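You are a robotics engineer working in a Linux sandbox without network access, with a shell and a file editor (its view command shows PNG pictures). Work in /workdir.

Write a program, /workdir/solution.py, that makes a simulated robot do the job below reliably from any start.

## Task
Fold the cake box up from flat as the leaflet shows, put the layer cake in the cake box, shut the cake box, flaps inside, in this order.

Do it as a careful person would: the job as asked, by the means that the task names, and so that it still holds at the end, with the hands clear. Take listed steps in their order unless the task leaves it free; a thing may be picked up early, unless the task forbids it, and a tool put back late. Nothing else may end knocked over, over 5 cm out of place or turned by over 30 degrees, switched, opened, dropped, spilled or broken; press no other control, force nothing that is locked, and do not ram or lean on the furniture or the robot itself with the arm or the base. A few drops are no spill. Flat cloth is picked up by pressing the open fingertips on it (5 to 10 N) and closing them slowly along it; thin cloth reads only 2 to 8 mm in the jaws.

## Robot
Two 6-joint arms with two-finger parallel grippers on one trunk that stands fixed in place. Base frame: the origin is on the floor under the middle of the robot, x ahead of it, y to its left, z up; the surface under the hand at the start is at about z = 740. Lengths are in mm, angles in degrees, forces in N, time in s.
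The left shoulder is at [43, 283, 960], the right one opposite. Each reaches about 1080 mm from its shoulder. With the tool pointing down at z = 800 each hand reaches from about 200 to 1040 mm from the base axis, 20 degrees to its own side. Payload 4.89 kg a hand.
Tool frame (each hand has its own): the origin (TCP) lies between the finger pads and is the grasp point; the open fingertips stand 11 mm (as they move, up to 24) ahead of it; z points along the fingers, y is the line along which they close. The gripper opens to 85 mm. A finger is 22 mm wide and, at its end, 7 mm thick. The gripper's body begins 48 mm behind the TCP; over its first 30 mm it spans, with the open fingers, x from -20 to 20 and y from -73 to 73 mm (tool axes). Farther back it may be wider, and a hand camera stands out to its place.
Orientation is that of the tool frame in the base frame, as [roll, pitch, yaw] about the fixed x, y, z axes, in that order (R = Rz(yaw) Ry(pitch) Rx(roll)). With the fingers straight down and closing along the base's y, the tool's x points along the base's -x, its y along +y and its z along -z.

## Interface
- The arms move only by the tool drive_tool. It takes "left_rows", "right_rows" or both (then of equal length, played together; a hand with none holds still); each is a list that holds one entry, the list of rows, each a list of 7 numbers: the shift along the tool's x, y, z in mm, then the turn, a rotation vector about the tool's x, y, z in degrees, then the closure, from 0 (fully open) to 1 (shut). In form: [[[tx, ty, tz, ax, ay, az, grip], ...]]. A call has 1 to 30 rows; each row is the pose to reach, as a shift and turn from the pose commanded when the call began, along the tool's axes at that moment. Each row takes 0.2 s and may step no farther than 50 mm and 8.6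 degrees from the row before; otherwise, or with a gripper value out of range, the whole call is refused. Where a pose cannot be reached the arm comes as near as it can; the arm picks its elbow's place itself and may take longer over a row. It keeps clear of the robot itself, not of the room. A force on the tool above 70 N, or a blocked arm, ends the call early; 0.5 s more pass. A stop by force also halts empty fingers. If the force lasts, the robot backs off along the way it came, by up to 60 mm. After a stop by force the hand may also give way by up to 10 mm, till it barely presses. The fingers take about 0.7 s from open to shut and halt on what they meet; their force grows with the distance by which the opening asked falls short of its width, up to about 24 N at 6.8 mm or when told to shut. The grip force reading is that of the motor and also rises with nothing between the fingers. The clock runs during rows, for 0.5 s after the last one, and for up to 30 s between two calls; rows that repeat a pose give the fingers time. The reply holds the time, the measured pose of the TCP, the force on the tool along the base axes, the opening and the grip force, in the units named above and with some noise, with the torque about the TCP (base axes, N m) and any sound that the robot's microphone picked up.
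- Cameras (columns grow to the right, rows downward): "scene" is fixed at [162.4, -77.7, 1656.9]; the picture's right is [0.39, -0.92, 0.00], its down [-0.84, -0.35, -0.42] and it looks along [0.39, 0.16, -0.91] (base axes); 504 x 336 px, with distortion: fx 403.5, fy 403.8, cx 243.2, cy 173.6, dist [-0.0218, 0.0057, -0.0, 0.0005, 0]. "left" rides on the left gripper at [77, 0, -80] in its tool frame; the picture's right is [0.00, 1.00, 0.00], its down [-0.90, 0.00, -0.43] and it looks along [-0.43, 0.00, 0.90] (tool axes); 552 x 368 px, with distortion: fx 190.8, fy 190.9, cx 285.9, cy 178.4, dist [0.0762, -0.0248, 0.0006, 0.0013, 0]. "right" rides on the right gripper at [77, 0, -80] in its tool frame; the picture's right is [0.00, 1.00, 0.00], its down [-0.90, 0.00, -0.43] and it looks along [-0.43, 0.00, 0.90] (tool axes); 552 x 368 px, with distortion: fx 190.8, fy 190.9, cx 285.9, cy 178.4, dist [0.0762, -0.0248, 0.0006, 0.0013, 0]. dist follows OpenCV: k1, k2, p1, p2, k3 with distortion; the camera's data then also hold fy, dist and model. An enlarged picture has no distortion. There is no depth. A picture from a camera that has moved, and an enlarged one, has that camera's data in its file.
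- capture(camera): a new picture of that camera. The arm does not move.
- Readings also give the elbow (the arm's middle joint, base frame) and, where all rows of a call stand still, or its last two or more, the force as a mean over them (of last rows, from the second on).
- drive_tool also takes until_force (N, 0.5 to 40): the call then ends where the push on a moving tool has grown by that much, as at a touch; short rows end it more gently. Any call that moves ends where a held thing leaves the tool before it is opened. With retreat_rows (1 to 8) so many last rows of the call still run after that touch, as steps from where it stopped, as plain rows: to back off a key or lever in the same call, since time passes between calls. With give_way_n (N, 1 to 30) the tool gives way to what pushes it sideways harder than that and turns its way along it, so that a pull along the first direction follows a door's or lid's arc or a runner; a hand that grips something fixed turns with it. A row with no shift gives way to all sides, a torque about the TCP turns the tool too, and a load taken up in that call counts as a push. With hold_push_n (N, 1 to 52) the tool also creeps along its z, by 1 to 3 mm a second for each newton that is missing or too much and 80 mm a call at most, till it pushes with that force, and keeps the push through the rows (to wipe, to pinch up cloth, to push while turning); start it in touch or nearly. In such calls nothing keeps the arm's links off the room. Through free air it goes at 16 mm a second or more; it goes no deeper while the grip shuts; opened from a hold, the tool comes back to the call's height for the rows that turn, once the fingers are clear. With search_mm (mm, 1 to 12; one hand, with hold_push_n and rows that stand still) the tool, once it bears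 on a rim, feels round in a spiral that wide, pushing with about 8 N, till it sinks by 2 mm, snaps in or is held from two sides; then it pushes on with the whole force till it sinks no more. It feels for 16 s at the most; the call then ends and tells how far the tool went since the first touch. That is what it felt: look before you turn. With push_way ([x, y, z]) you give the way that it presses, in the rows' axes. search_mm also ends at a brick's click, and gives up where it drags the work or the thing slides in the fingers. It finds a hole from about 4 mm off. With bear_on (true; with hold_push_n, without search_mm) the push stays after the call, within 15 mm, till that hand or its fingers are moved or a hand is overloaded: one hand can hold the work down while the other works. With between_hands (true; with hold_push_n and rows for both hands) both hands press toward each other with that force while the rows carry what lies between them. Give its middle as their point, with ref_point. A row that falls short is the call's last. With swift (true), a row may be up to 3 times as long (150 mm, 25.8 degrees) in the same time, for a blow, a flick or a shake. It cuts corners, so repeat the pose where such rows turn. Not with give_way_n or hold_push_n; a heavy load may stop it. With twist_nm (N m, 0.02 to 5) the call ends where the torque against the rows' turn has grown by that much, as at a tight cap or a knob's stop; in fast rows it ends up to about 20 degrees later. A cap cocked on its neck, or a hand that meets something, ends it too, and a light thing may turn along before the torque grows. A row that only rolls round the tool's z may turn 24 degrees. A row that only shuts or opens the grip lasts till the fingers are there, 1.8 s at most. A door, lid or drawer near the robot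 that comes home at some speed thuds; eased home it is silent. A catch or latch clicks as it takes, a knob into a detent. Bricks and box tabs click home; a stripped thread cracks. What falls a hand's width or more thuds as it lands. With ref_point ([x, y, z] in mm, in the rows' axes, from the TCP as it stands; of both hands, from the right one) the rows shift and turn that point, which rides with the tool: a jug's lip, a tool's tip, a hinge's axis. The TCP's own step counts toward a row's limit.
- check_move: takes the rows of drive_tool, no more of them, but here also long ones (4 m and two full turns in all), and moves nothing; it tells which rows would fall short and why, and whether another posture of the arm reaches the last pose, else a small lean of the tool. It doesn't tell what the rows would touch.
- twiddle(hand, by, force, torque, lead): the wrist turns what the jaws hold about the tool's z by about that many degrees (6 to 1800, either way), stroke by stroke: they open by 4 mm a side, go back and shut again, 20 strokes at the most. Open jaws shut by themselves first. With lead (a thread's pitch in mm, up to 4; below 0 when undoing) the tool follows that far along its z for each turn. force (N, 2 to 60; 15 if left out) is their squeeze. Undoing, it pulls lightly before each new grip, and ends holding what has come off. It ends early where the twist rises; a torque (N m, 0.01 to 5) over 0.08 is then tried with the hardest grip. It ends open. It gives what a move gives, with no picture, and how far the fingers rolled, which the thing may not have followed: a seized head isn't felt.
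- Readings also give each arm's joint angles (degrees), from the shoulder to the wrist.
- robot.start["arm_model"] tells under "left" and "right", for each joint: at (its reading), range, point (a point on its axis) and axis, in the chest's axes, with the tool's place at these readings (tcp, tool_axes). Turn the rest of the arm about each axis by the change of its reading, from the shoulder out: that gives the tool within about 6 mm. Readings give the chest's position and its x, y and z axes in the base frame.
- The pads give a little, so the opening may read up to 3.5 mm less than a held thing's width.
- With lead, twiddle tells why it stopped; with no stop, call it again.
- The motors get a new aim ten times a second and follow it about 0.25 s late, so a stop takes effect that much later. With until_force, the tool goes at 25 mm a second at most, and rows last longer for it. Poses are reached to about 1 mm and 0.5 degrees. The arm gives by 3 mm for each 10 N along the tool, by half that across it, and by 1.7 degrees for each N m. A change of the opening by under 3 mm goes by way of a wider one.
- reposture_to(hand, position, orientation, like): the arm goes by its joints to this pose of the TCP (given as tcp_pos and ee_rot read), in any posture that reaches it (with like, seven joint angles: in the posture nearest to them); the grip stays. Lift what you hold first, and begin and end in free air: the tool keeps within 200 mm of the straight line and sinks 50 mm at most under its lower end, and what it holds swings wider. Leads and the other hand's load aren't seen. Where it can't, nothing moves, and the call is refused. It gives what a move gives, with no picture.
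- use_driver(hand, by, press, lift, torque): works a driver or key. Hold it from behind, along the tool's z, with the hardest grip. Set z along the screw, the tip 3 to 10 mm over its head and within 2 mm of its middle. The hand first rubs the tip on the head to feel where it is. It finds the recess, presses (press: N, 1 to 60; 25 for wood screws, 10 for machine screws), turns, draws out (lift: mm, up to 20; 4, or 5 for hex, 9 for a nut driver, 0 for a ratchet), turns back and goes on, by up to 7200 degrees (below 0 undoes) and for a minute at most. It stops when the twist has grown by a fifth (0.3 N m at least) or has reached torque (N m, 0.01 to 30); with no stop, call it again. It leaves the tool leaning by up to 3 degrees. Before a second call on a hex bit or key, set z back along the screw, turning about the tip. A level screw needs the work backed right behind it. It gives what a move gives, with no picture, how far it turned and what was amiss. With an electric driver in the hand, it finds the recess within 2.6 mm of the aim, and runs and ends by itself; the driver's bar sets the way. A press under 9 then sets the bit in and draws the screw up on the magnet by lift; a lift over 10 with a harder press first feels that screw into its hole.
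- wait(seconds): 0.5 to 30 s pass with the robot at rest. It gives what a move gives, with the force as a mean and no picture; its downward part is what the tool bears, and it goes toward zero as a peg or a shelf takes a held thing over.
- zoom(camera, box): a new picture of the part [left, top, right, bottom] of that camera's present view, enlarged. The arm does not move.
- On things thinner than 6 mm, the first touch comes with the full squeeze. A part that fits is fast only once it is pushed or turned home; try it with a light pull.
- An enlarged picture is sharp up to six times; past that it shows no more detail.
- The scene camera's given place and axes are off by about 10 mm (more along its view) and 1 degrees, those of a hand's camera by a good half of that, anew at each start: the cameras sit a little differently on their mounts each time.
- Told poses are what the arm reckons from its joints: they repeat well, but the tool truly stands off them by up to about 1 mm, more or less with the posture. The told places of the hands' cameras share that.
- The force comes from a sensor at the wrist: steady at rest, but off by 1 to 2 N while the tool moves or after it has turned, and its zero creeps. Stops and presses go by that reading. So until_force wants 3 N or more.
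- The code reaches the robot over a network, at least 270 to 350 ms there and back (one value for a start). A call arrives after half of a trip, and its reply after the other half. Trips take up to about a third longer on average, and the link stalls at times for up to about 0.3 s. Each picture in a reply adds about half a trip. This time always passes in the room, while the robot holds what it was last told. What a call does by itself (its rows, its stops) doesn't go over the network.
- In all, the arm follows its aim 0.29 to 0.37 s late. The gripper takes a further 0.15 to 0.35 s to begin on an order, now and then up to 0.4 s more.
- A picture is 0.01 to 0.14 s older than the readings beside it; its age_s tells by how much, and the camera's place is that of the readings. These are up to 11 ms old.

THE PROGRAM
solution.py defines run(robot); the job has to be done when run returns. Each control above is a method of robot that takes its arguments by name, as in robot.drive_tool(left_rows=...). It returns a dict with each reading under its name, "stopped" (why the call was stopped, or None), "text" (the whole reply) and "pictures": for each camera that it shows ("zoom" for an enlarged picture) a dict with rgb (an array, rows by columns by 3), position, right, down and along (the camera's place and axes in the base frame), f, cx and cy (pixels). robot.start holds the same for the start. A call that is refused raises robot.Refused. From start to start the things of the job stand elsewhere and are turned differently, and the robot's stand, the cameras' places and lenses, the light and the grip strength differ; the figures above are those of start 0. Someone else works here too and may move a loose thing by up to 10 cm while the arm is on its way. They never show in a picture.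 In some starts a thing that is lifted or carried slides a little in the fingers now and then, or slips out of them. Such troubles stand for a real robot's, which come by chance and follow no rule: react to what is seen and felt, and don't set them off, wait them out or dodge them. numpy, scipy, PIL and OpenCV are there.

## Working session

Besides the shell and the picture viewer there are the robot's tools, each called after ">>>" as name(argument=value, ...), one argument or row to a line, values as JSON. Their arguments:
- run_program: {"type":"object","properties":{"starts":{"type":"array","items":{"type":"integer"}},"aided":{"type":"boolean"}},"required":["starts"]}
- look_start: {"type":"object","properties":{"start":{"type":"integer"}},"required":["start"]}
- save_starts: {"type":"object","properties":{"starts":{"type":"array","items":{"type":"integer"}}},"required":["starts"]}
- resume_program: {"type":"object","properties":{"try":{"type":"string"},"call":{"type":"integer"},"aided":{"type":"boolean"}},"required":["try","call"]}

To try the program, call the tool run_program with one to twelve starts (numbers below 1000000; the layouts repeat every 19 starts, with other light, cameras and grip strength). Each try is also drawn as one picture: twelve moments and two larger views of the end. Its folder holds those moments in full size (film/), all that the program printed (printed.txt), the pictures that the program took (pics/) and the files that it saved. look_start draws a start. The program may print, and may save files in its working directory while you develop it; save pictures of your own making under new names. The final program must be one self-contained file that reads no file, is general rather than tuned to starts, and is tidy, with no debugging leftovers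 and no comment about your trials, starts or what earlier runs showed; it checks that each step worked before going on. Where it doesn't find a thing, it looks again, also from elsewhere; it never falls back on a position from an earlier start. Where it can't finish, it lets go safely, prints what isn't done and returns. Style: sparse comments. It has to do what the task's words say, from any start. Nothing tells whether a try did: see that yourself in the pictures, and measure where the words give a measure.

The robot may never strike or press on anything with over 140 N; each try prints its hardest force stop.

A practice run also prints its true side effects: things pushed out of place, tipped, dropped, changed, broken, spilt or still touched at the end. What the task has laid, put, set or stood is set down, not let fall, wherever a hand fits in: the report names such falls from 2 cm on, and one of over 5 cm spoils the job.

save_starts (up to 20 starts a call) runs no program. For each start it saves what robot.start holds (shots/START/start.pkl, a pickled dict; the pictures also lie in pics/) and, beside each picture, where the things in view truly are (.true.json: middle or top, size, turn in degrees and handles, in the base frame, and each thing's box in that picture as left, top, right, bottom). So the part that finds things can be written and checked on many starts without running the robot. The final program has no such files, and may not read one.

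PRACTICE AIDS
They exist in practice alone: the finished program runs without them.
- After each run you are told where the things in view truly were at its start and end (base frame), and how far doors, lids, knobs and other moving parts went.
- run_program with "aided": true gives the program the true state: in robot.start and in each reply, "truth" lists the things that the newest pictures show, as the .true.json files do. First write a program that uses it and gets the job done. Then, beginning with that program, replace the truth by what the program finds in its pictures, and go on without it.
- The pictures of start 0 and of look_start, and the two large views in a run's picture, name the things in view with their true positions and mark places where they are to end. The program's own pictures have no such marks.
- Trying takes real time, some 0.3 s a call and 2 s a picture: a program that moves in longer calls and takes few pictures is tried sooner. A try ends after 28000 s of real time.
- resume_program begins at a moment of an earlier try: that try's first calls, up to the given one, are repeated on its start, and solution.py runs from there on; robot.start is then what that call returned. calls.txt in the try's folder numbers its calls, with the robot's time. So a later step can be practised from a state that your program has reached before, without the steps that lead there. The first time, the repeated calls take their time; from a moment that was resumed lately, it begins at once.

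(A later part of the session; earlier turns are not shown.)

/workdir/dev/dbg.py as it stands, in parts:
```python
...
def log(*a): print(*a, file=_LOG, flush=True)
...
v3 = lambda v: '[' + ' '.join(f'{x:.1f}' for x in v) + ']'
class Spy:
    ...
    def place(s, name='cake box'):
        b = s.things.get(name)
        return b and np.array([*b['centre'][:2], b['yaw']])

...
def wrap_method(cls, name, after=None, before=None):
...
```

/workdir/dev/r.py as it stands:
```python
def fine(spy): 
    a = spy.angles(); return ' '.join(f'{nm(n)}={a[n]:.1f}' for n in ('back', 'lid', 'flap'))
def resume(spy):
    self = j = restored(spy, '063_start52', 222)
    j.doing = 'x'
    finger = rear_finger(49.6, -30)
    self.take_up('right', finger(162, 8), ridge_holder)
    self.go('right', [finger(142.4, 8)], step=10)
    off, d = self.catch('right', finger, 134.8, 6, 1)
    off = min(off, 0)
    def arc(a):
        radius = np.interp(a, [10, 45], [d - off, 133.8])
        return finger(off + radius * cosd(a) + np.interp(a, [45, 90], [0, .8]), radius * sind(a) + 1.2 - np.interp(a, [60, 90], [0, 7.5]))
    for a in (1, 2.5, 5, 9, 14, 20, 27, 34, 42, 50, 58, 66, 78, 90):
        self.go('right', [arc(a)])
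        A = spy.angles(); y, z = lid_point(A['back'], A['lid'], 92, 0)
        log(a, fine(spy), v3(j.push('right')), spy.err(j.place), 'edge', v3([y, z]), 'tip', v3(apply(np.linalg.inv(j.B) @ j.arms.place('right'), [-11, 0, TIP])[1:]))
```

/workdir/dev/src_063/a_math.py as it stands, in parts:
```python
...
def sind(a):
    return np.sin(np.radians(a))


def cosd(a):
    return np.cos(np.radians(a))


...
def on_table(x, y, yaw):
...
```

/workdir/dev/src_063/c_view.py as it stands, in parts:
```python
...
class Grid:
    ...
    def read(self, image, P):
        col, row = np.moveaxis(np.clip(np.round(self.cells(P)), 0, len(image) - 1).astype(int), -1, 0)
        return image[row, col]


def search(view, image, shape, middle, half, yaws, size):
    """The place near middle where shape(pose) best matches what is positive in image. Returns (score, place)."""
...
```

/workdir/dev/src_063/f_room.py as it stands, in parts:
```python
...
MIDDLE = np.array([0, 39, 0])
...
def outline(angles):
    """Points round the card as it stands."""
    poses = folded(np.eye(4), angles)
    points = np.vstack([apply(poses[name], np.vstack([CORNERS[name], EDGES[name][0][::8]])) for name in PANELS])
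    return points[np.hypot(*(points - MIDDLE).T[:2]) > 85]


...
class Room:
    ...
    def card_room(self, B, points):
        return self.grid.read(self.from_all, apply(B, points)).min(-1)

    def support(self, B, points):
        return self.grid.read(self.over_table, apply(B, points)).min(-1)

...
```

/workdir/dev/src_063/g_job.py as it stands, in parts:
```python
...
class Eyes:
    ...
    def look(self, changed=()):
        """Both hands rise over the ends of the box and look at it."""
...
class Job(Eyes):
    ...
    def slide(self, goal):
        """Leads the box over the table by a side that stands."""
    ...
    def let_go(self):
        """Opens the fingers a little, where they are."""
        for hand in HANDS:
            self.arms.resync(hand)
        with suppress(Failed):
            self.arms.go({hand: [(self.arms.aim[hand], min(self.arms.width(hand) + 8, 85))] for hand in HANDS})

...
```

```bash
cd /workdir; cat runs/064_start52/log.txt | cut -c1-170
```

```text
    glance lr err[-0.4 0.2 0.2] d0.8 sh0.99 n322
    catch off -0.9 d -3.4 z 1.0 at 1.4 in -22 f[-1.8 6.6 -0.8]
1 back=0.2 lid=1.0 flap=91.1 [-2.6 6.0 -0.9] err[0.4 0.5 -0.8] edge [183.6 2.9] tip [183.1 3.0]
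2.5 back=1.4 lid=1.9 flap=91.1 [-0.7 4.6 -0.6] err[0.4 0.5 -0.8] edge [183.4 7.1] tip [182.7 7.0]
5 back=2.6 lid=3.8 flap=91.1 [-2.3 5.0 -0.4] err[0.4 0.5 -0.8] edge [183.0 13.0] tip [182.1 12.9]
9 back=5.5 lid=5.4 flap=88.9 [-0.4 3.2 -0.6] err[0.4 0.5 -0.8] edge [181.7 22.2] tip [180.8 22.1]
14 back=8.7 lid=7.6 flap=86.8 [0.4 1.7 -0.6] err[0.4 1.5 -0.8] edge [179.4 33.0] tip [178.4 33.6]
20 back=12.7 lid=11.2 flap=86.3 [-1.1 1.8 -0.8] err[0.4 1.5 -0.8] edge [174.7 47.3] tip [173.6 47.6]
27 back=7.9 lid=7.0 flap=96.2 [-0.2 0.5 -0.4] err[0.4 1.5 -0.8] edge [180.1 30.2] tip [167.3 62.1]
34 back=0.2 lid=0.3 flap=82.4 [0.4 0.1 -0.7] err[0.4 1.5 -0.8] edge [183.6 1.7] tip [159.1 76.3]
42 back=0.2 lid=0.3 flap=82.4 [0.6 -0.1 -0.3] err[0.4 1.5 -0.8] edge [183.6 1.7] tip [148.4 91.6]
50 back=0.2 lid=0.3 flap=82.4 [-0.1 -0.2 -0.9] err[0.4 1.5 -0.8] edge [183.6 1.7] tip [135.0 104.8]
58 back=0.2 lid=0.3 flap=82.4 [0.1 0.1 -0.4] err[0.4 1.5 -0.8] edge [183.6 1.7] tip [119.8 115.4]
66 back=0.2 lid=0.3 flap=82.4 [0.1 -0.0 -0.4] err[0.4 1.5 -0.8] edge [183.6 1.7] tip [103.6 122.8]
78 back=0.2 lid=0.3 flap=82.4 [0.1 0.2 -0.5] err[0.4 1.5 -0.8] edge [183.6 1.7] tip [77.5 127.9]
90 back=0.2 lid=0.3 flap=82.4 [0.4 0.1 -0.4] err[0.4 1.5 -0.8] edge [183.6 1.7] tip [49.7 128.7]
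before wait s+=89 s-=89 e+=90 e-=90 front=89 ridge=87 inner=92 w+=44 w-=44 flap=82
end #248 t444 s+=89 s-=89 e+=90 e-=90 front=89 ridge=87 inner=92 w+=44 w-=44 flap=82
```

```bash
cd /workdir; python3 - <<'E'
for f in ('src/g_job.py','dev/r.py'):
    s=open(f).read()
    import re
    old=re.search(r"radius = np.interp\(a, \[10, 45\], \[d - off, 133.8\]\)\n( +)return .*\n",s)
    s=s.replace(old.group(0),"radius = np.interp(a, [0, 30, 90], [d - off, d - off - 2.5, 126.5])\n"+old.group(1)+"return finger(off + radius * cosd(a) + np.interp(a, [45, 90], [0, .8]), radius * sind(a) + 1.2)\n")
    open(f,'w').write(s)
E
dev/build.sh dbg.py r.py
```

```text
(no output)
```

>>> resume_program(
  try="063_start52",
  call=220,
  aided=true,
)

```text
start 52: the program ran to its end; ended at 447 s after 27 calls; force stops 0; side effects: cake box front is still touched; cake box roll is still touched; cake box lid is still touched; cake box flap is still touched; picture: runs/065_start52/film.png
truly, at the start (base frame, mm): cake box middle [496.0, 174.0, 741.0], turned 7.0 degrees; layer cake middle [481.0, -179.0, 767.0], turned -3.0 degrees; cake box inside top [496.0, 175.0, 742.0], turned 7.0 degrees; cake box right lid wing middle [581.0, 325.0, 741.0], turned to 0.0 degrees (shut 90.0, open 0.0); box leaflet middle [765.0, 216.0, 873.0], turned -98.0 degrees; cake box lid middle [480.0, 310.0, 741.0], turned to 0.0 degrees (shut 90.0, open 0.0); cake box lid flap middle [472.0, 373.0, 741.0], turned to 0.0 degrees (shut 90.0, open 0.0); cake box back wall middle [488.0, 244.0, 741.0], turned to 0.0 degrees (shut 90.0, open 0.0); cake box right side middle [607.0, 187.0, 741.0], turned to -0.0 degrees (shut 90.0, open 0.0); cake board middle [481.0, -179.0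, 746.0], turned -7.0 degrees; cake box left lid wing middle [377.0, 301.0, 741.0], turned to 0.0 degrees (shut 90.0, open 0.0); cake box right front ear middle [616.0, 114.0, 741.0], turned to -0.0 degrees (shut 90.0, open 0.0); cake box front wall middle [505.0, 104.0, 741.0], turned to -0.0 degrees (shut 90.0, open 0.0); cake box left side middle [385.0, 160.0, 741.0], turned to -0.0 degrees (shut 90.0, open 0.0); cake box wall top middle [508.0, 80.0, 741.0], turned to -0.0 degrees (shut 90.0, open 0.0); cake box inner wall middle [510.0, 58.0, 741.0], turned to -0.0 degrees (shut 90.0, open 0.0)
truly, at the end (base frame, mm): cake box middle [454.0, 80.0, 741.0], turned 93.0 degrees; layer cake middle [445.0, 78.0, 757.0], turned 93.0 degrees; cake box inside top [453.0, 80.0, 742.0], turned 93.0 degrees; cake box lid flap middle [420.0, 78.0, 868.0], turned to 83.0 degrees (shut 90.0, open 0.0); cake box wall top middle [501.0, 82.0, 783.0], turned to 87.2 degrees (shut 90.0, open 0.0); cake box front wall middle [504.0, 82.0, 762.0], turned to 89.3 degrees (shut 90.0, open 0.0); cake box inner wall middle [498.0, 82.0, 763.0], turned to 91.8 degrees (shut 90.0, open 0.0); cake box lid middle [394.0, 77.0, 824.0], turned to 37.8 degrees (shut 90.0, open 0.0); cake box right side middle [450.0, 171.0, 762.0], turned to 89.0 degrees (shut 90.0, open 0.0); cake box left lid wing middle [409.0, -21.0, 824.0], turned to 43.8 degrees (shut 90.0, open 0.0); cake box right lid wing middle [400.0, 176.0, 824.0], turned to 44.1 degrees (shut 90.0, open 0.0); cake box back wall middle [395.0, 77.0, 760.0], turned to 63.0 degrees (shut 90.0, open 0.0); cake box left side middle [458.0, -11.0, 762.0], turned to 89.0 degrees (shut 90.0, open 0.0); box leaflet middle [765.0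, 216.0, 873.0], turned -98.0 degrees; cake board middle [481.0, -179.0, 746.0], turned -7.0 degrees
truly, parts that move: cake box right lid wing turns from 90 (shut) to 0 (open) degrees: 0 at the start, 0 to 44.2 on the way, 44.1 at the end; cake box lid turns from 90 (shut) to 0 (open) degrees: 0 at the start, 0 to 38.1 on the way, 37.8 at the end; cake box lid flap turns from 90 (shut) to 0 (open) degrees: 0 at the start, 0 to 91.5 on the way, 83 at the end; cake box back wall turns from 90 (shut) to 0 (open) degrees: 0 at the start, -0.2 to 63 on the way, 63 at the end; cake box right side turns from 90 (shut) to 0 (open) degrees: -0 at the start, -0 to 89 on the way, 89 at the end; cake box left lid wing turns from 90 (shut) to 0 (open) degrees: 0 at the start, 0 to 43.9 on the way, 43.8 at the end; cake box right front ear turns from 90 (shut) to 0 (open) degrees: -0 at the start, -0 to -0 on the way, -0 at the end; cake box front wall turns from 90 (shut) to 0 (open) degrees: -0 at the start, -0 to 89.3 on the way, 89.3 at the end
```

```bash
cd /workdir; cat runs/065_start52/log.txt | cut -c1-170
```

```text
    glance lr err[-0.4 0.2 0.2] d0.8 sh0.99 n322
    catch off -1.1 d -4.2 z 1.0 at 0.7 in -22 f[-2.4 7.6 -0.2]
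1 back=0.2 lid=1.0 flap=91.5 [-3.1 6.2 -0.7] err[0.4 0.5 -0.8] edge [183.6 2.9] tip [183.0 2.7]
2.5 back=0.8 lid=2.7 flap=91.5 [-2.7 6.1 -0.5] err[0.4 0.5 -0.8] edge [183.4 7.0] tip [182.8 6.5]
5 back=1.9 lid=4.9 flap=91.5 [-2.3 6.9 -0.4] err[0.4 1.5 -0.8] edge [182.9 13.1] tip [182.0 12.6]
9 back=4.3 lid=6.9 flap=91.5 [-2.5 6.5 -0.2] err[0.4 1.5 -0.8] edge [181.7 21.8] tip [180.7 21.4]
14 back=7.1 lid=10.1 flap=91.5 [-1.9 5.1 0.0] err[0.4 1.5 -0.8] edge [179.2 33.2] tip [178.0 32.9]
20 back=9.7 lid=14.9 flap=90.4 [-3.4 6.1 1.3] err[0.4 1.5 -0.8] edge [174.6 46.2] tip [173.3 45.6]
27 back=10.3 lid=24.7 flap=86.4 [-1.1 2.9 0.3] err[0.4 1.5 -0.8] edge [166.3 61.1] tip [164.9 60.5]
34 back=14.8 lid=28.1 flap=83.9 [-1.1 1.4 0.0] err[0.4 1.5 -0.8] edge [157.6 74.2] tip [156.1 73.8]
42 back=20.5 lid=31.0 flap=83.9 [-0.1 1.3 -0.9] err[0.4 1.5 -0.8] edge [146.2 87.5] tip [144.5 87.4]
50 back=27.1 lid=32.7 flap=83.9 [-0.4 1.1 -0.4] err[0.4 1.5 -0.8] edge [133.3 99.4] tip [131.1 99.9]
58 back=33.9 lid=34.0 flap=83.9 [0.2 1.1 -0.3] err[0.4 1.5 -0.8] edge [119.1 109.5] tip [116.7 110.5]
66 back=40.8 lid=35.2 flap=83.9 [-0.7 0.5 -0.4] err[0.4 1.5 -0.8] edge [103.7 117.5] tip [101.2 118.1]
78 back=52.2 lid=36.4 flap=83.2 [-0.4 0.6 -0.2] err[0.4 1.5 -0.8] edge [77.6 126.0] tip [75.3 125.9]
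90 back=62.9 lid=38.1 flap=83.0 [0.0 0.5 0.0] err[0.4 1.5 -0.8] edge [51.2 128.5] tip [48.9 128.5]
before wait s+=89 s-=89 e-=90 front=89 ridge=87 inner=92 back=63 lid=38 w+=44 w-=44 flap=83
end #249 t446 s+=89 s-=89 e-=90 front=89 ridge=87 inner=92 back=63 lid=38 w+=44 w-=44 flap=83
```

```bash
cd /workdir; cat dev/t10.py; python3 dev/t10.py 063; cat src/f_room.py; sed -n 1,96p src/a_math.py | grep -n "^def \|^[A-Z]* =\|^class\|^import\|^from"
```

```text
import pickle,glob,sys,numpy as np,re
for d in sorted(sum([glob.glob(f'/workdir/runs/{r}_start*') for r in sys.argv[1:]],[])):
    try: S=pickle.load(open(d+'/shots.pkl','rb'))
    except Exception: continue
    out=[]
    for name in ('layer cake','cake board','box leaflet'):
        last=None
        for s in S:
            t=s['things'].get(name)
            if not t: continue
            p=np.array([*t['centre'],t['yaw']])
            if last is not None and np.abs(p-last).max()>1.5 and not (name=='layer cake' and s['doing'] not in ('finding the things',) and not s['doing'].startswith(('fold','creasing the in','rais','lock',"creasing the lid's"))):
                out.append(f"{name} #{s['n']} {s['doing']} {p-last}")
            last=p
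    L=open(d+'/log.txt').read()
    m=re.search(r'survey.*cake \[(.*?)\]',L); c=re.search(r'    cake \[(.*?)\]',L)
    if m and c:
        dd=np.array(m.group(1).split(),float)-np.array(c.group(1).split(),float)
        if np.abs(dd[:2]).max()>8: out.append(f'cake moved {dd}')
    out+=[l.strip()[:100] for l in L.split('\n') if 'glance FAILED' in l or 'slipped' in l]
    if out: print(d[14:],out)

# ---- Planning where the box is worked on ----

MIDDLE = np.array([0, 39, 0])
HAND_BALLS = np.array([(0, 0, 15, 13), (0, 25, -35, 25), (0, -25, -35, 25), (-15, 0, -103, 40), (77, 0, -92, 30), (0, 0, -170, 50), (0, 0, -242, 65)], float)
LOCKED = {('side', 1): 89.4, ('side', -1): 89.4, ('ear', 1): 90, ('ear', -1): 90, 'front': 89.3, 'ridge': 92.5, 'inner': 86.7}


def outline(angles):
    """Points round the card as it stands."""
    poses = folded(np.eye(4), angles)
    points = np.vstack([apply(poses[name], np.vstack([CORNERS[name], EDGES[name][0][::8]])) for name in PANELS])
    return points[np.hypot(*(points - MIDDLE).T[:2]) > 85]


# What each stage needs: the shape of the card, the yaws at which the arms pass each other,
# points that must lie over the table, points where an edge is caught, and key poses of the hands.
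WALL_STAGE = (
    {}, (55, 132), [(k * x, y, 0) for k in (1, -1) for x, y in ((90, -90), (80, 35), (58, 64))],
    [(-136, 0, 0), (136, 0, 0), (15, -142, 0)],
    [(HAND[k], T) for k in (1, -1) for T in (end_finger(k, 91, 0)(50, 0), ear_finger(k, -55), ear_finger(k, 0), ear_finger(k, 145), holder(k, 50, 55, 50)(0)[0])]
    + [('left', front_finger(-96.5)(48, 0)), ('left', straddle(59, 106, 31, 9)[0]), ('right', ridge_finger(44)[0])])
LID_STAGE = (
    LOCKED, (79, 132), [(k * x, y, 0) for k in (1, -1) for x, y in ((90, -50), (85, 45), (38, 120))],
    [(-125, 150, 0), (125, 150, 0), (-35, 220, 0), (-30, 187, 0)],
    [(HAND[k], T) for k in (1, -1) for T in (end_finger(k, 87.5, 150)(42, 0), holder(k, 35, 113, 30)(0)[0], lid_guide(k, 52, 96, 48, 44)[0])]
    + [('right', rear_finger(183.6, -30)(42, 0)), ('left', ridge_holder(0)[0]), ('right', tool((0, 0, 6), 180, (0, 0, TIP)))])


def signed_distance(mask, cell):
    """How far each cell lies outside of the mask."""
    distance = lambda m: np.minimum(cv2.distanceTransform(np.uint8(m), cv2.DIST_L2, 5), 999)
    return (np.maximum(distance(mask == 0) - .5, 0) - np.maximum(distance(mask != 0) - .5, 0)) * cell


class Room:
    """Maps of the table's edge, of what stands tall on the table, and of the low things: the board and the robot's shelf."""

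    def __init__(self, views, place, board):
        grid = self.grid = Grid((650, 50), 700, 4)
        card = grid.fill(card_shape(on_table(*place), {}))
        votes, denied = 0, cv2.dilate(card, np.ones((5, 5))) > 0
        for view in views:
            steep = np.linalg.norm(grid.xy - view.eye()[:2], axis=2) < 2.2 * (view.eye()[2] - TABLE)
            known = (grid.show(view, view.hidden) == 0) & steep
            wood = known & (grid.show(view, view.warm) > .6 * view.wood_warm)
            _, label = cv2.connectedComponents(cv2.morphologyEx(np.uint8(wood), cv2.MORPH_OPEN, np.ones((2, 2))))
            table = label == np.argmax(np.bincount(label[label > 0], minlength=2))
            votes, denied = votes + np.where(table, 1, -.7 * known), denied | (known & ~table)
        free = cv2.morphologyEx(np.uint8(votes > 0), cv2.MORPH_OPEN, np.ones((3, 3))) | card
        hull = np.zeros_like(free)
        broad = cv2.morphologyEx(np.uint8(votes > 0), cv2.MORPH_OPEN, cv2.getStructuringElement(cv2.MORPH_ELLIPSE, (21, 21)))
        cv2.fillConvexPoly(hull, cv2.convexHull(cv2.findNonZero(cv2.morphologyEx(broad * ~denied, cv2.MORPH_OPEN, np.ones((3, 3))))), 1)
        tall = cv2.morphologyEx(hull & ~free & 1, cv2.MORPH_OPEN, cv2.getStructuringElement(cv2.MORPH_ELLIPSE, (7, 7)))
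        low = grid.fill(block(on_table(*board), *BOARD[:2], 0, 0)[:1]) | (grid.xy[..., 0] < 165)
        self.over_table = -signed_distance(hull, grid.cell)
        self.from_tall, self.from_low = signed_distance(tall, grid.cell), signed_distance(low, grid.cell)
        self.from_all = np.minimum(self.from_tall, self.from_low)

    def card_room(self, B, points):
        return self.grid.read(self.from_all, apply(B, points)).min(-1)

    def support(self, B, points):
        return self.grid.read(self.over_table, apply(B, points)).min(-1)

    def hand_room(self, T, low=True):
        """The gap between the hand and the things about. The tall one, the leaflet, leans away from its foot."""
        P, radius = apply(T, HAND_BALLS[:, :3]), HAND_BALLS[:, 3]
        height = P[..., 2] - TABLE
        gap = np.where(height - radius < 270, self.grid.read(self.from_tall, P) + .3 * height - radius, 99)
        if low:
            gap = np.minimum(gap, np.where(height - radius < 20, self.grid.read(self.from_low, P) - radius, 99))
        return gap.min(-1)

    def near_edge(self, B, points):
        """The card's edge is harder to catch where the table's edge runs close by it."""
        return np.maximum(20 - np.abs(self.grid.read(self.over_table, apply(B, points))).min(-1), 0)

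    def lack(self, B, stage):
        """By how many mm a place falls short of a stage's needs, and how awkward it is otherwise."""
        angles, yaws, must, catches, poses = stage
        reach = np.max([strain(hand, B @ T) for hand, T in poses], 0)
        gap = np.minimum(self.card_room(B, outline(angles)), np.min([self.hand_room(B @ T) for _, T in poses], 0))
        awkward = .15 * np.maximum(reach + 80, 0) + np.maximum(18 - gap, 0) + self.near_edge(B, catches) / 3 + 3 * (self.support(B, catches) < 0)
        askew = 2 * (np.abs(wrap(bearing(B[..., 0]) - np.mean(yaws))) - np.ptp(yaws) / 2)
        return np.maximum.reduce([reach, askew, 5 - gap, 3 - self.support(B, must)]), awkward

    def work_place(self, place, stages):
        """The best place for these stages, with the lid about toward the robot, and what it lacks."""
        seeds = np.array([[place[0], place[1], 92]])
        for span, counts in (((260, 220, 36), (23, 19, 10)), ((20, 20, 6), (5, 5, 4)), ((6, 6, 2), (5, 5, 3))):
            steps = np.array(list(product(*[np.linspace(-s, s, n) for s, n in zip(span, counts)])))
            x, y, yaw = tries = (seeds[:, None] + steps).reshape(-1, 3).T
            B = on_table(x, y, yaw)
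            needs = np.array([self.lack(B, stage) for stage in stages])
            passage = self.grid.read(self.from_all, np.linspace(apply(on_table(*place), MIDDLE), apply(B, [MIDDLE])[:, 0], 12))
            lack = np.maximum(needs[:, 0].max(0), np.minimum(passage[0] - 10, 95) - passage.min(0))
            cost = 6 * np.maximum(lack + 2, 0) + needs[:, 1].sum(0) + .3 * np.abs(yaw - 90) + .01 * np.hypot(x - place[0], y - place[1])
            seeds = tries.T[cost.argsort()[:60]]
        return seeds[0], lack[cost.argmin()]

    def slides(self, place, goal, angles, ends):
        """Ways to lead the box by a side wall: out to a free spot, round, and on to the goal, as far as one grip takes it. Best first."""
        begin, end = (apply(on_table(*p), MIDDLE)[:2] for p in (place, goal))
        spots = np.vstack([begin, end + np.stack(np.meshgrid(*[np.arange(-192, 193, 16)] * 2), -1).reshape(-1, 2)])[:, None]
        change, grips, plans = wrap(goal[2] - place[2]), list(product(ends, HANDS, (1, -1))), []
        for swing in (change, change - 360 * np.sign(change))[:1 + (abs(change) > 90)]:
            t, n = np.linspace(0, 1, 7)[:, None], int(abs(swing) / 12) + 1
            middles = np.concatenate([begin + (spots - begin) * t, np.repeat(spots, n, 1), (spots + (end - spots) * t)[:, 1:]], 1)
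            yaws = np.broadcast_to(place[2] + swing * np.r_[[0] * 7, np.arange(1, n + 1) / n, [1] * 6], middles.shape[:2])
            B = on_table(middles[..., 0] + MIDDLE[1] * sind(yaws), middles[..., 1] - MIDDLE[1] * cosd(yaws), yaws)
            tight = np.maximum(14 - self.card_room(B, outline(angles)), 0) + np.maximum(55 - self.support(B, [MIDDLE]), 0)
            to_go = .02 * np.linalg.norm(np.diff(middles, axis=1), axis=2) + np.abs(np.diff(yaws)) / 40
            poses = [B @ wall_grip(k, flip) for k, _, flip in grips]
            lacks = np.array([np.maximum(strain(hand, T), 3 - self.hand_room(T)) for (_, hand, _), T in zip(grips, poses)])
            cost = (tight ** 2).sum(1) / 20 + to_go.sum(1) + 10 * np.maximum(lacks.min(0).max(1), 0)
            for grip, lack in zip(grips, lacks):
                held = np.cumprod(lack <= 0, 1) > 0
                left = (to_go * ~held[:, 1:]).sum(1) / (to_go.sum(1) + 1e-6)
                total = cost + 6 * (left > 0) + 20 * left + 999 * (left > .85) + .1 * np.where(held, lack + 50, 0).max(1).clip(0)
                i = total.argmin()
                plans.append((total[i], *grip, B[i, held[i]]))
        return sorted(plans, key=first)

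    def first_folds(self, place, goal):
        """Ways to fold one side where the blank lies: (cost, end, folding hand, place along the side, swing of the holder)."""
        B, plans = on_table(*place), []
        for k in (1, -1):
            onward = self.slides(place, goal, {('side', k): 85}, [k])[0][0]
            for hand in HANDS:
                for y in (0, -22, 22):
                    for swing in (0, -30, 30, -55, 55):
                        finger, hold = end_finger(k, 91, y), holder(-k, 55, y, 56, swing)(0)[0]
                        poses = [(hand, B @ finger(50, 0)), (hand, B @ finger(-35, 12)), (OTHER[hand], B @ hold)]
                        lack = max(max(strain(h, T), 4 - self.hand_room(T)) for h, T in poses)
                        crossed = k * SIDE[hand] * -B[1, 0]
                        cost = onward + 10 * max(lack, 0) + .1 * max(lack + 50, 0) + 10 * crossed + 300 * max(crossed - .3, 0) + abs(y) / 5 + abs(swing) / 12
                        cost += self.near_edge(B, [(k * 136, y, 0)]) / 2 + 50 * (self.support(B, [(-k * 55, y, 0)]) < 35)
                        plans.append((cost, k, hand, y, swing))
        return sorted(plans, key=first)

2:import re
3:from contextlib import suppress
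4:from itertools import chain, product
6:import cv2
7:import numpy as np
8:from scipy.optimize import least_squares
9:from scipy.spatial.transform import Rotation
11:HANDS = ('left', 'right')
12:TABLE = 740.0
13:CARD = 1.6
14:CAKE = (140, 52, 30)
15:BOARD = (200, 130, 12)
16:UP = np.array([0, 0, 1.0])
19:class Failed(Exception):
23:class OutOfReach(Failed):
27:def first(items):
31:def sind(a):
35:def cosd(a):
39:def wrap(a):
43:def bearing(v):
47:def turn(axis, degrees):
51:def pose(R, p):
57:def on_table(x, y, yaw):
66:def planar(T):
70:def apply(T, P):
75:def shifted(T, d):
79:def raised(T, height):
83:def axes(z, x):
90:def rotvec(A, B):
94:def blend(A, B, t):
```

```bash
cd /workdir; cat > dev/shove.py <<'E'


# ---- disturbance test: the box is really slid away (or the belief is), and the job goes on from a stale belief ----
_REAL = ['fold_ear', 'hook_inner', 'raise_front', 'lock_front', 'crease_wing', 'crease_flap', 'put_cake', 'crease_lid']
_FAKE = ['first_side', 'slide', 'sight_cake', 'tuck_lid', 'push_home']
_PLAN = {}
def _disturb(name):
    def before(j, *a, **k):
        if not _PLAN:
            rng = _PLAN['rng'] = np.random.default_rng(int(j.robot.start['pictures']['scene']['rgb'].astype(int).sum()))
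            _PLAN['todo'] = [*rng.choice(_REAL, 2, replace=False), *rng.choice(_FAKE, 2, replace=False)]
            log('DISTURB plan', _PLAN['todo'])
        if name not in _PLAN['todo'] or _PLAN.get('busy'): return
        _PLAN['todo'].remove(name); rng = _PLAN['rng']
        def draw():
            a, r = rng.uniform(0, 360), rng.uniform(30, 100)
            return np.array([r * cosd(a), r * sind(a), rng.uniform(-15, 15)])
        if name == 'sight_cake':
            d = draw(); j.cake = j.cake + d
        elif name in _FAKE:
            d = draw(); j.place = j.place + d
        else:
            old = j.place.copy()
            for _ in range(200):
                d = draw(); B = on_table(*(old + d))
                if j.room.card_room(B, outline(j.angles)) > 12 and j.room.support(B, [MIDDLE]) > 70: break
            _PLAN['busy'] = True
            try:
                j.slide(old + d); j.look()
            except Failed as e:
                log('DISTURB could not', e); j.let_go(); j.look()
            _PLAN['busy'] = False
            d = j.place - old; j.place = old
        log('DISTURB', name, v3(d))
    return before
for _n in _REAL + _FAKE:
    wrap_method(Job, _n, before=_disturb(_n))
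E
dev/build.sh dbg.py shove.py; python3 dev/fake.py 19 2>&1 | tail -3; grep DISTURB log.txt 2>/dev/null; ls; sed -n 1,236p src/c_view.py
```

```text
before wait 
end #272 t478 
 10.373331308364868
__pycache__
dev
geom.py
pics
runs
shots
show_truth.py
solution.py
src
start0

# ---- Seeing ----

class View:
    """A picture and its camera. seat: how the camera truly sits on its mount (shift, turn)."""

    def __init__(self, picture, camera, seat):
        self.pic, self.camera, self.seat = picture, camera, seat
        self.rgb = picture['rgb'].astype(np.float32)
        r, g, b = cv2.split(cv2.GaussianBlur(self.rgb, (0, 0), .7))
        self.red = (r + b - 2 * g) / (r + g + b + 20)
        self.warm = (r - b) / (r + g + b + 20)
        self.told = np.column_stack([picture[k] for k in ('right', 'down', 'along')])
        bright = np.maximum(r, g)
        dark = np.uint8((self.warm < .13) & (bright < 110) | (bright < 30))
        self.hidden = np.float32(cv2.dilate(cv2.morphologyEx(dark, cv2.MORPH_OPEN, np.ones((3, 3))), np.ones((5, 5))))
        wood = (self.warm > .15) & (self.red < .18) & (self.hidden == 0)
        self.wood_warm, self.wood_red = (np.median(self.warm[wood]), np.median(self.red[wood])) if wood.any() else (.22, .02)
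        self.level = self.wood_red + .14
        self.card = np.float32(np.where(self.red > self.level, 1, -1) * (1 - self.hidden))

    def eye(self):
        return self.pic['position'] + self.told @ self.seat[:3]

    def project(self, P):
        pic, seat = self.pic, self.seat
        d = ((P - pic['position']) @ self.told - seat[:3]) @ turn(seat[3:], 1)
        xy = d[..., :2] / np.maximum(d[..., 2:], 1)
        k1, k2, p1, p2, k3 = pic.get('dist', np.zeros(5))
        x, y = xy[..., 0], xy[..., 1]
        r2 = np.minimum(x * x + y * y, 3.3)
        gain = 1 + r2 * (k1 + r2 * (k2 + r2 * k3))
        u = x * gain + 2 * p1 * x * y + p2 * (r2 + 2 * x * x)
        v = y * gain + 2 * p2 * x * y + p1 * (r2 + 2 * y * y)
        uv = np.stack([pic['cx'] + pic['f'] * u, pic['cy'] + pic.get('fy', pic['f']) * v], -1)
        return np.where(d[..., 2:] > 1, np.clip(uv, -2000, 2000), -2000)

    @staticmethod
    def sample(image, uv):
        uv = np.asarray(uv, np.float32)
        values = cv2.remap(image, uv[..., 0], uv[..., 1], cv2.INTER_LINEAR, borderMode=cv2.BORDER_REPLICATE)
        values[~((uv >= 0) & (uv <= np.array(image.shape[1::-1]) - 1)).all(-1)] = np.nan
        return values

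    def cover(self, polygons, scale=2):
        """A mask of what these polygons cover in the picture."""
        mask = np.zeros(np.array(self.red.shape) * scale, np.uint8)
        for P in polygons:
            ring = np.linspace(P, np.roll(P, -1, 0), 4, endpoint=False).transpose(1, 0, 2).reshape(-1, 3)
            cv2.fillPoly(mask, [np.int32(np.round(((self.project(ring) + .5) * scale - .5) * 8))], 1, shift=3)
        return cv2.resize(mask.astype(np.float32), self.red.shape[::-1], interpolation=cv2.INTER_AREA)


class Grid:
    """A square of the table, seen from above."""

    def __init__(self, middle, half, cell):
        self.origin, self.cell = np.asarray(middle[:2], float) - half, cell
        steps = np.arange(int(2 * half / cell) + 1) * cell
        self.xy = self.origin + np.stack(np.meshgrid(steps, steps), -1)

    def show(self, view, image, z=TABLE):
        return view.sample(image, view.project(np.dstack([self.xy, np.full(self.xy.shape[:2], z)])))

    def cells(self, P):
        return (np.asarray(P)[..., :2] - self.origin) / self.cell

    def fill(self, polygons):
        mask = np.zeros(self.xy.shape[:2], np.uint8)
        for P in polygons:
            cv2.fillPoly(mask, [np.int32(np.round(self.cells(P) * 8))], 1, shift=3)
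        return mask

    def read(self, image, P):
        col, row = np.moveaxis(np.clip(np.round(self.cells(P)), 0, len(image) - 1).astype(int), -1, 0)
        return image[row, col]


def search(view, image, shape, middle, half, yaws, size):
    """The place near middle where shape(pose) best matches what is positive in image. Returns (score, place)."""
    cell = size / 65
    grid, patch = Grid(middle, half + size, cell), Grid(middle, size, cell)
    seen, eye, best = np.nan_to_num(grid.show(view, np.float32(image))), view.eye(), (-1, np.array([*middle[:2], 0]))
    for yaw in yaws:
        polygons = [eye + (P - eye) * (eye[2] - TABLE) / (eye[2] - P[:, 2:]) for P in shape(on_table(*middle[:2], yaw))]
        inside = patch.fill(polygons)
        around = cv2.dilate(inside, np.ones((9, 9))) - inside
        if not around.any():
            continue
        template = np.float32(inside / inside.sum() - around / around.sum()) / 2
        _, score, _, at = cv2.minMaxLoc(cv2.matchTemplate(seen, template, cv2.TM_CCORR))
        if score > best[0]:
            best = score, np.array([*(grid.xy[at[1], at[0]] + size), yaw])
    return best


def search_card(view, angles, middle, half, yaws=range(0, 360, 8)):
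    return search(view, view.card, lambda B: card_shape(B, angles), middle, half, yaws, 260)


def rough_angles(views, place, angles, free):
    """Tries the free creases through their range, one by one, and keeps what explains the red in the pictures best."""
    B, angles = on_table(*place), dict(angles)
    for name in list(free) * min(len(free), 2):
        def merit(change):
            shape = card_shape(B, {**angles, **change})
            return sum((view.cover(shape, 1) * view.card).sum() for view in views) - 2 * abs(change[name] - now)
        now = angles.get(name, 0)
        changes = [{name: a} for a in (now, *range(-48 if name[0] == 'ear' else 0, 135 if name == 'lid' else 90, 11))]
        if name == 'back':
            changes += [{**change, 'lid': angles.get('lid', 0) + now - change[name]} for change in changes]
        angles.update(max(changes, key=merit))
    return angles


def match_edges(view, poses, reach):
    """Where the picture shows the edge of the card near each point of the model's silhouette."""
    names = np.concatenate([[i] * len(EDGES[name][0]) for i, name in enumerate(PANELS)])
    flat = np.vstack([EDGES[name][0] for name in PANELS])
    P = np.vstack([apply(poses[name], EDGES[name][0]) for name in PANELS])
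    Q = np.vstack([apply(poses[name], EDGES[name][0] + EDGES[name][1]) for name in PANELS])
    uv = view.project(P)
    along = view.project(Q) - uv
    length = np.linalg.norm(along, axis=1) + 1e-9
    normal = along[:, ::-1] * [1, -1] / length[:, None]
    scale = view.pic['f'] / ((P - view.eye()) @ view.told[:, 2])
    line = lambda image, steps: view.sample(image, uv[:, None] + normal[:, None] * np.array(steps)[:, None])
    cover = view.cover([apply(poses[name], CORNERS[name]) for name in PANELS])
    normal *= np.where(np.diff(line(cover, [-2, 2]))[:, 0] > 0, -1, 1)[:, None]
    covered = line(cover, [-3, -1.5, 1.5, 3, 4.5])
    rim = (covered[:, :2].min(1) > .8) & (covered[:, 2:].max(1) < .2) & (length > .35 * scale)
    steps = np.arange(-reach - 3, reach + 3.1, .5)
    red = line(view.red, steps)
    rim &= line(view.hidden, [-3, 0, 3]).max(1) == 0
    inner, outer = (red[:, :-12] + red[:, 2:-10]) / 2, (red[:, 12:] + red[:, 10:-2]) / 2
    drop = np.where((inner > view.level) & (outer < view.level), inner - outer + red[:, 4:-8] - red[:, 8:-4], 0)
    drop = np.nan_to_num(drop) * (1 - .4 * np.abs(steps[6:-6]) / reach)
    best, rows = drop.argmax(1), np.arange(len(P))
    a, b = inner[rows, best], outer[rows, best]
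    window = red[rows[:, None], best[:, None] + np.arange(2, 11)]
    share = np.clip((window - b[:, None]) / np.maximum(a - b, .01)[:, None], -.2, 1.2)
    offset = steps[best + 2] - .25 + .5 * share.sum(1)
    found = (drop[rows, best] > .15) & np.isfinite(offset)
    return dict(panel=names[rim], flat=flat[rim], normal=normal[rim], scale=scale[rim], found=found[rim],
                at=(uv + normal * np.nan_to_num(offset)[:, None])[rim])


class Fit:
    """Fits the card's silhouette to pictures: its place, the free creases and, if asked, the cameras' seats."""

    def __init__(self, views, place, angles, free=(), calibrate=False, leeway=100, reaches=(12, 7, 4, 3, 2.5)):
        self.views, self.free, self.angles = views, list(free), angles
        self.cameras = sorted({view.camera for view in views}) if calibrate else []
        start = np.array([*place, 0, *[angles.get(name, 0) for name in free], *[0] * 6 * len(self.cameras)], float)
        spread = np.array([leeway, leeway, leeway / 2, .3, *[3.5] * len(free), *[8, 8, 8, 1, 1, 1] * len(self.cameras)])
        x = start
        for reach in reaches:
            self.set(x)
            self.matches = [match_edges(view, self.poses, reach) for view in views]

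            def residuals(x):
                self.set(x)
                errors = np.concatenate([e[m['found']] for e, m in zip(self.errors(), self.matches)])
                soft = np.sign(errors) * np.sqrt(np.log1p((errors / (reach / 5)) ** 2)) * (reach / 5)
                return np.concatenate([soft, (x - start) / spread])
            x = least_squares(residuals, x, x_scale='jac', max_nfev=6).x
        self.set(x)
        self.panel = np.concatenate([m['panel'] for m in self.matches])
        self.error = np.concatenate([np.where(m['found'], e / m['scale'], 99) for e, m in zip(self.errors(), self.matches)])
        self.share = (np.abs(self.error) < 2).sum() / max(len(self.error), 30)

    def set(self, x):
        self.place, self.bias = x[:3].copy(), x[3]
        self.angles = {**self.angles, **dict(zip(self.free, x[4:]))}
        self.seats = dict(zip(self.cameras, x[4 + len(self.free):].reshape(-1, 6).copy()))
        self.poses = folded(on_table(*self.place), self.angles)
        for view in self.views:
            view.seat = self.seats.get(view.camera, view.seat)

    def errors(self):
        T = np.array(list(self.poses.values()))
        for view, m in zip(self.views, self.matches):
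            P = np.einsum('nij,nj->ni', T[m['panel'], :3, :3], m['flat']) + T[m['panel'], :3, 3]
            yield ((m['at'] - view.project(P)) * m['normal']).sum(1) - self.bias


def block(T, length, width, bottom, top):
    """The top and the sides of a block."""
    ring = np.array([(1, 1), (-1, 1), (-1, -1), (1, -1)]) * [length / 2, width / 2]
    upper, lower = (apply(T, np.column_stack([ring, [z] * 4])) for z in (top, bottom))
    return [upper] + [np.array([upper[i - 1], upper[i], lower[i], lower[i - 1]]) for i in range(4)]


def search_cake(view, middle, half, bottom):
    """The cake is a deeper orange than the wood, and not as red as the card."""
    orange = np.clip((view.warm - view.wood_warm + view.red - view.wood_red - .05) / .06, -1, 1)
    image = np.where(view.red > view.level, -1, orange) * (1 - view.hidden)
    shape = lambda T: block(T, *CAKE[:2], bottom, bottom + CAKE[2])
    score, place = search(view, image, shape, middle, half, range(0, 180, 8), 130)
    return search(view, image, shape, place, 40, place[2] + np.arange(-9, 10, 3), 130)


def search_board(view, cake):
    """The board under the cake is paler and yellower than the table."""
    light = np.log(view.rgb.sum(2) + 20)
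    pale = (light - cv2.GaussianBlur(light, (0, 0), 40)) - 4 * (view.red - view.wood_red)
    image = np.where(view.warm > .6 * view.wood_warm, np.clip(pale / .15, -1, 1), -1) * (1 - view.hidden)
    image[view.cover(block(on_table(*cake), *CAKE[:2], BOARD[2], BOARD[2] + CAKE[2])) > 0] = .3
    return search(view, image, lambda T: block(T, *BOARD[:2], BOARD[2], BOARD[2])[:1], cake, 30, cake[2] + np.arange(-20, 21, 4), 160)


def fit_cake(view, place, top):
    """Fits the outline of the cake's top. Returns its place and the share of the outline that agrees."""
    flat, ways = edge_points(np.array([(1, 1), (-1, 1), (-1, -1), (1, -1)]) * [CAKE[0] / 2, CAKE[1] / 2], 3)
    outward = ways[:, [1, 0, 2]] * [1, -1, 0]
    start = np.array(place, float)
    colour = np.log(cv2.GaussianBlur(view.rgb, (0, 0), .8) + 12)
    colour = np.dstack([colour.mean(2), 5 * view.warm, 5 * view.red])
    seen = lambda x, P: view.project(apply(on_table(*x), P + top * UP))
    x, rows = start.copy(), np.arange(len(flat))
    for reach in (12, 8, 5, 4):
        steps = np.arange(-reach - 1.5, reach + 1.6, .5)
        line = seen(x, flat[:, None] + outward[:, None] * steps[:, None])
        along = view.sample(colour, line)
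        change = np.nan_to_num(np.linalg.norm(along[:, 6:] - along[:, :-6], axis=2))
        peak = (change[:, 1:-1] >= np.maximum(change[:, :-2], change[:, 2:])) & (change[:, 1:-1] > np.maximum(.45 * change.max(1), .14)[:, None])
        at = line[rows, peak.argmax(1) + 4]
        visible = view.sample(view.hidden, line)[:, :len(steps) // 2 + 4].max(1) == 0
        found = peak.any(1) & visible
        way = seen(x, flat + ways) - seen(x, flat)
        normal = way[:, ::-1] * [1, -1]
        normal /= np.abs((normal * (seen(x, flat + outward) - seen(x, flat))).sum(1))[:, None] + 1e-9
        error = lambda x: ((at - seen(x, flat)) * normal).sum(1)[found]
        x = least_squares(lambda x: np.concatenate([error(x), (x - start) / [30, 30, 15]]), x, loss='cauchy', f_scale=reach / 4).x
    return x, (np.abs(error(x)) < 2.2).sum() / max(visible.sum(), len(flat) / 2)
```

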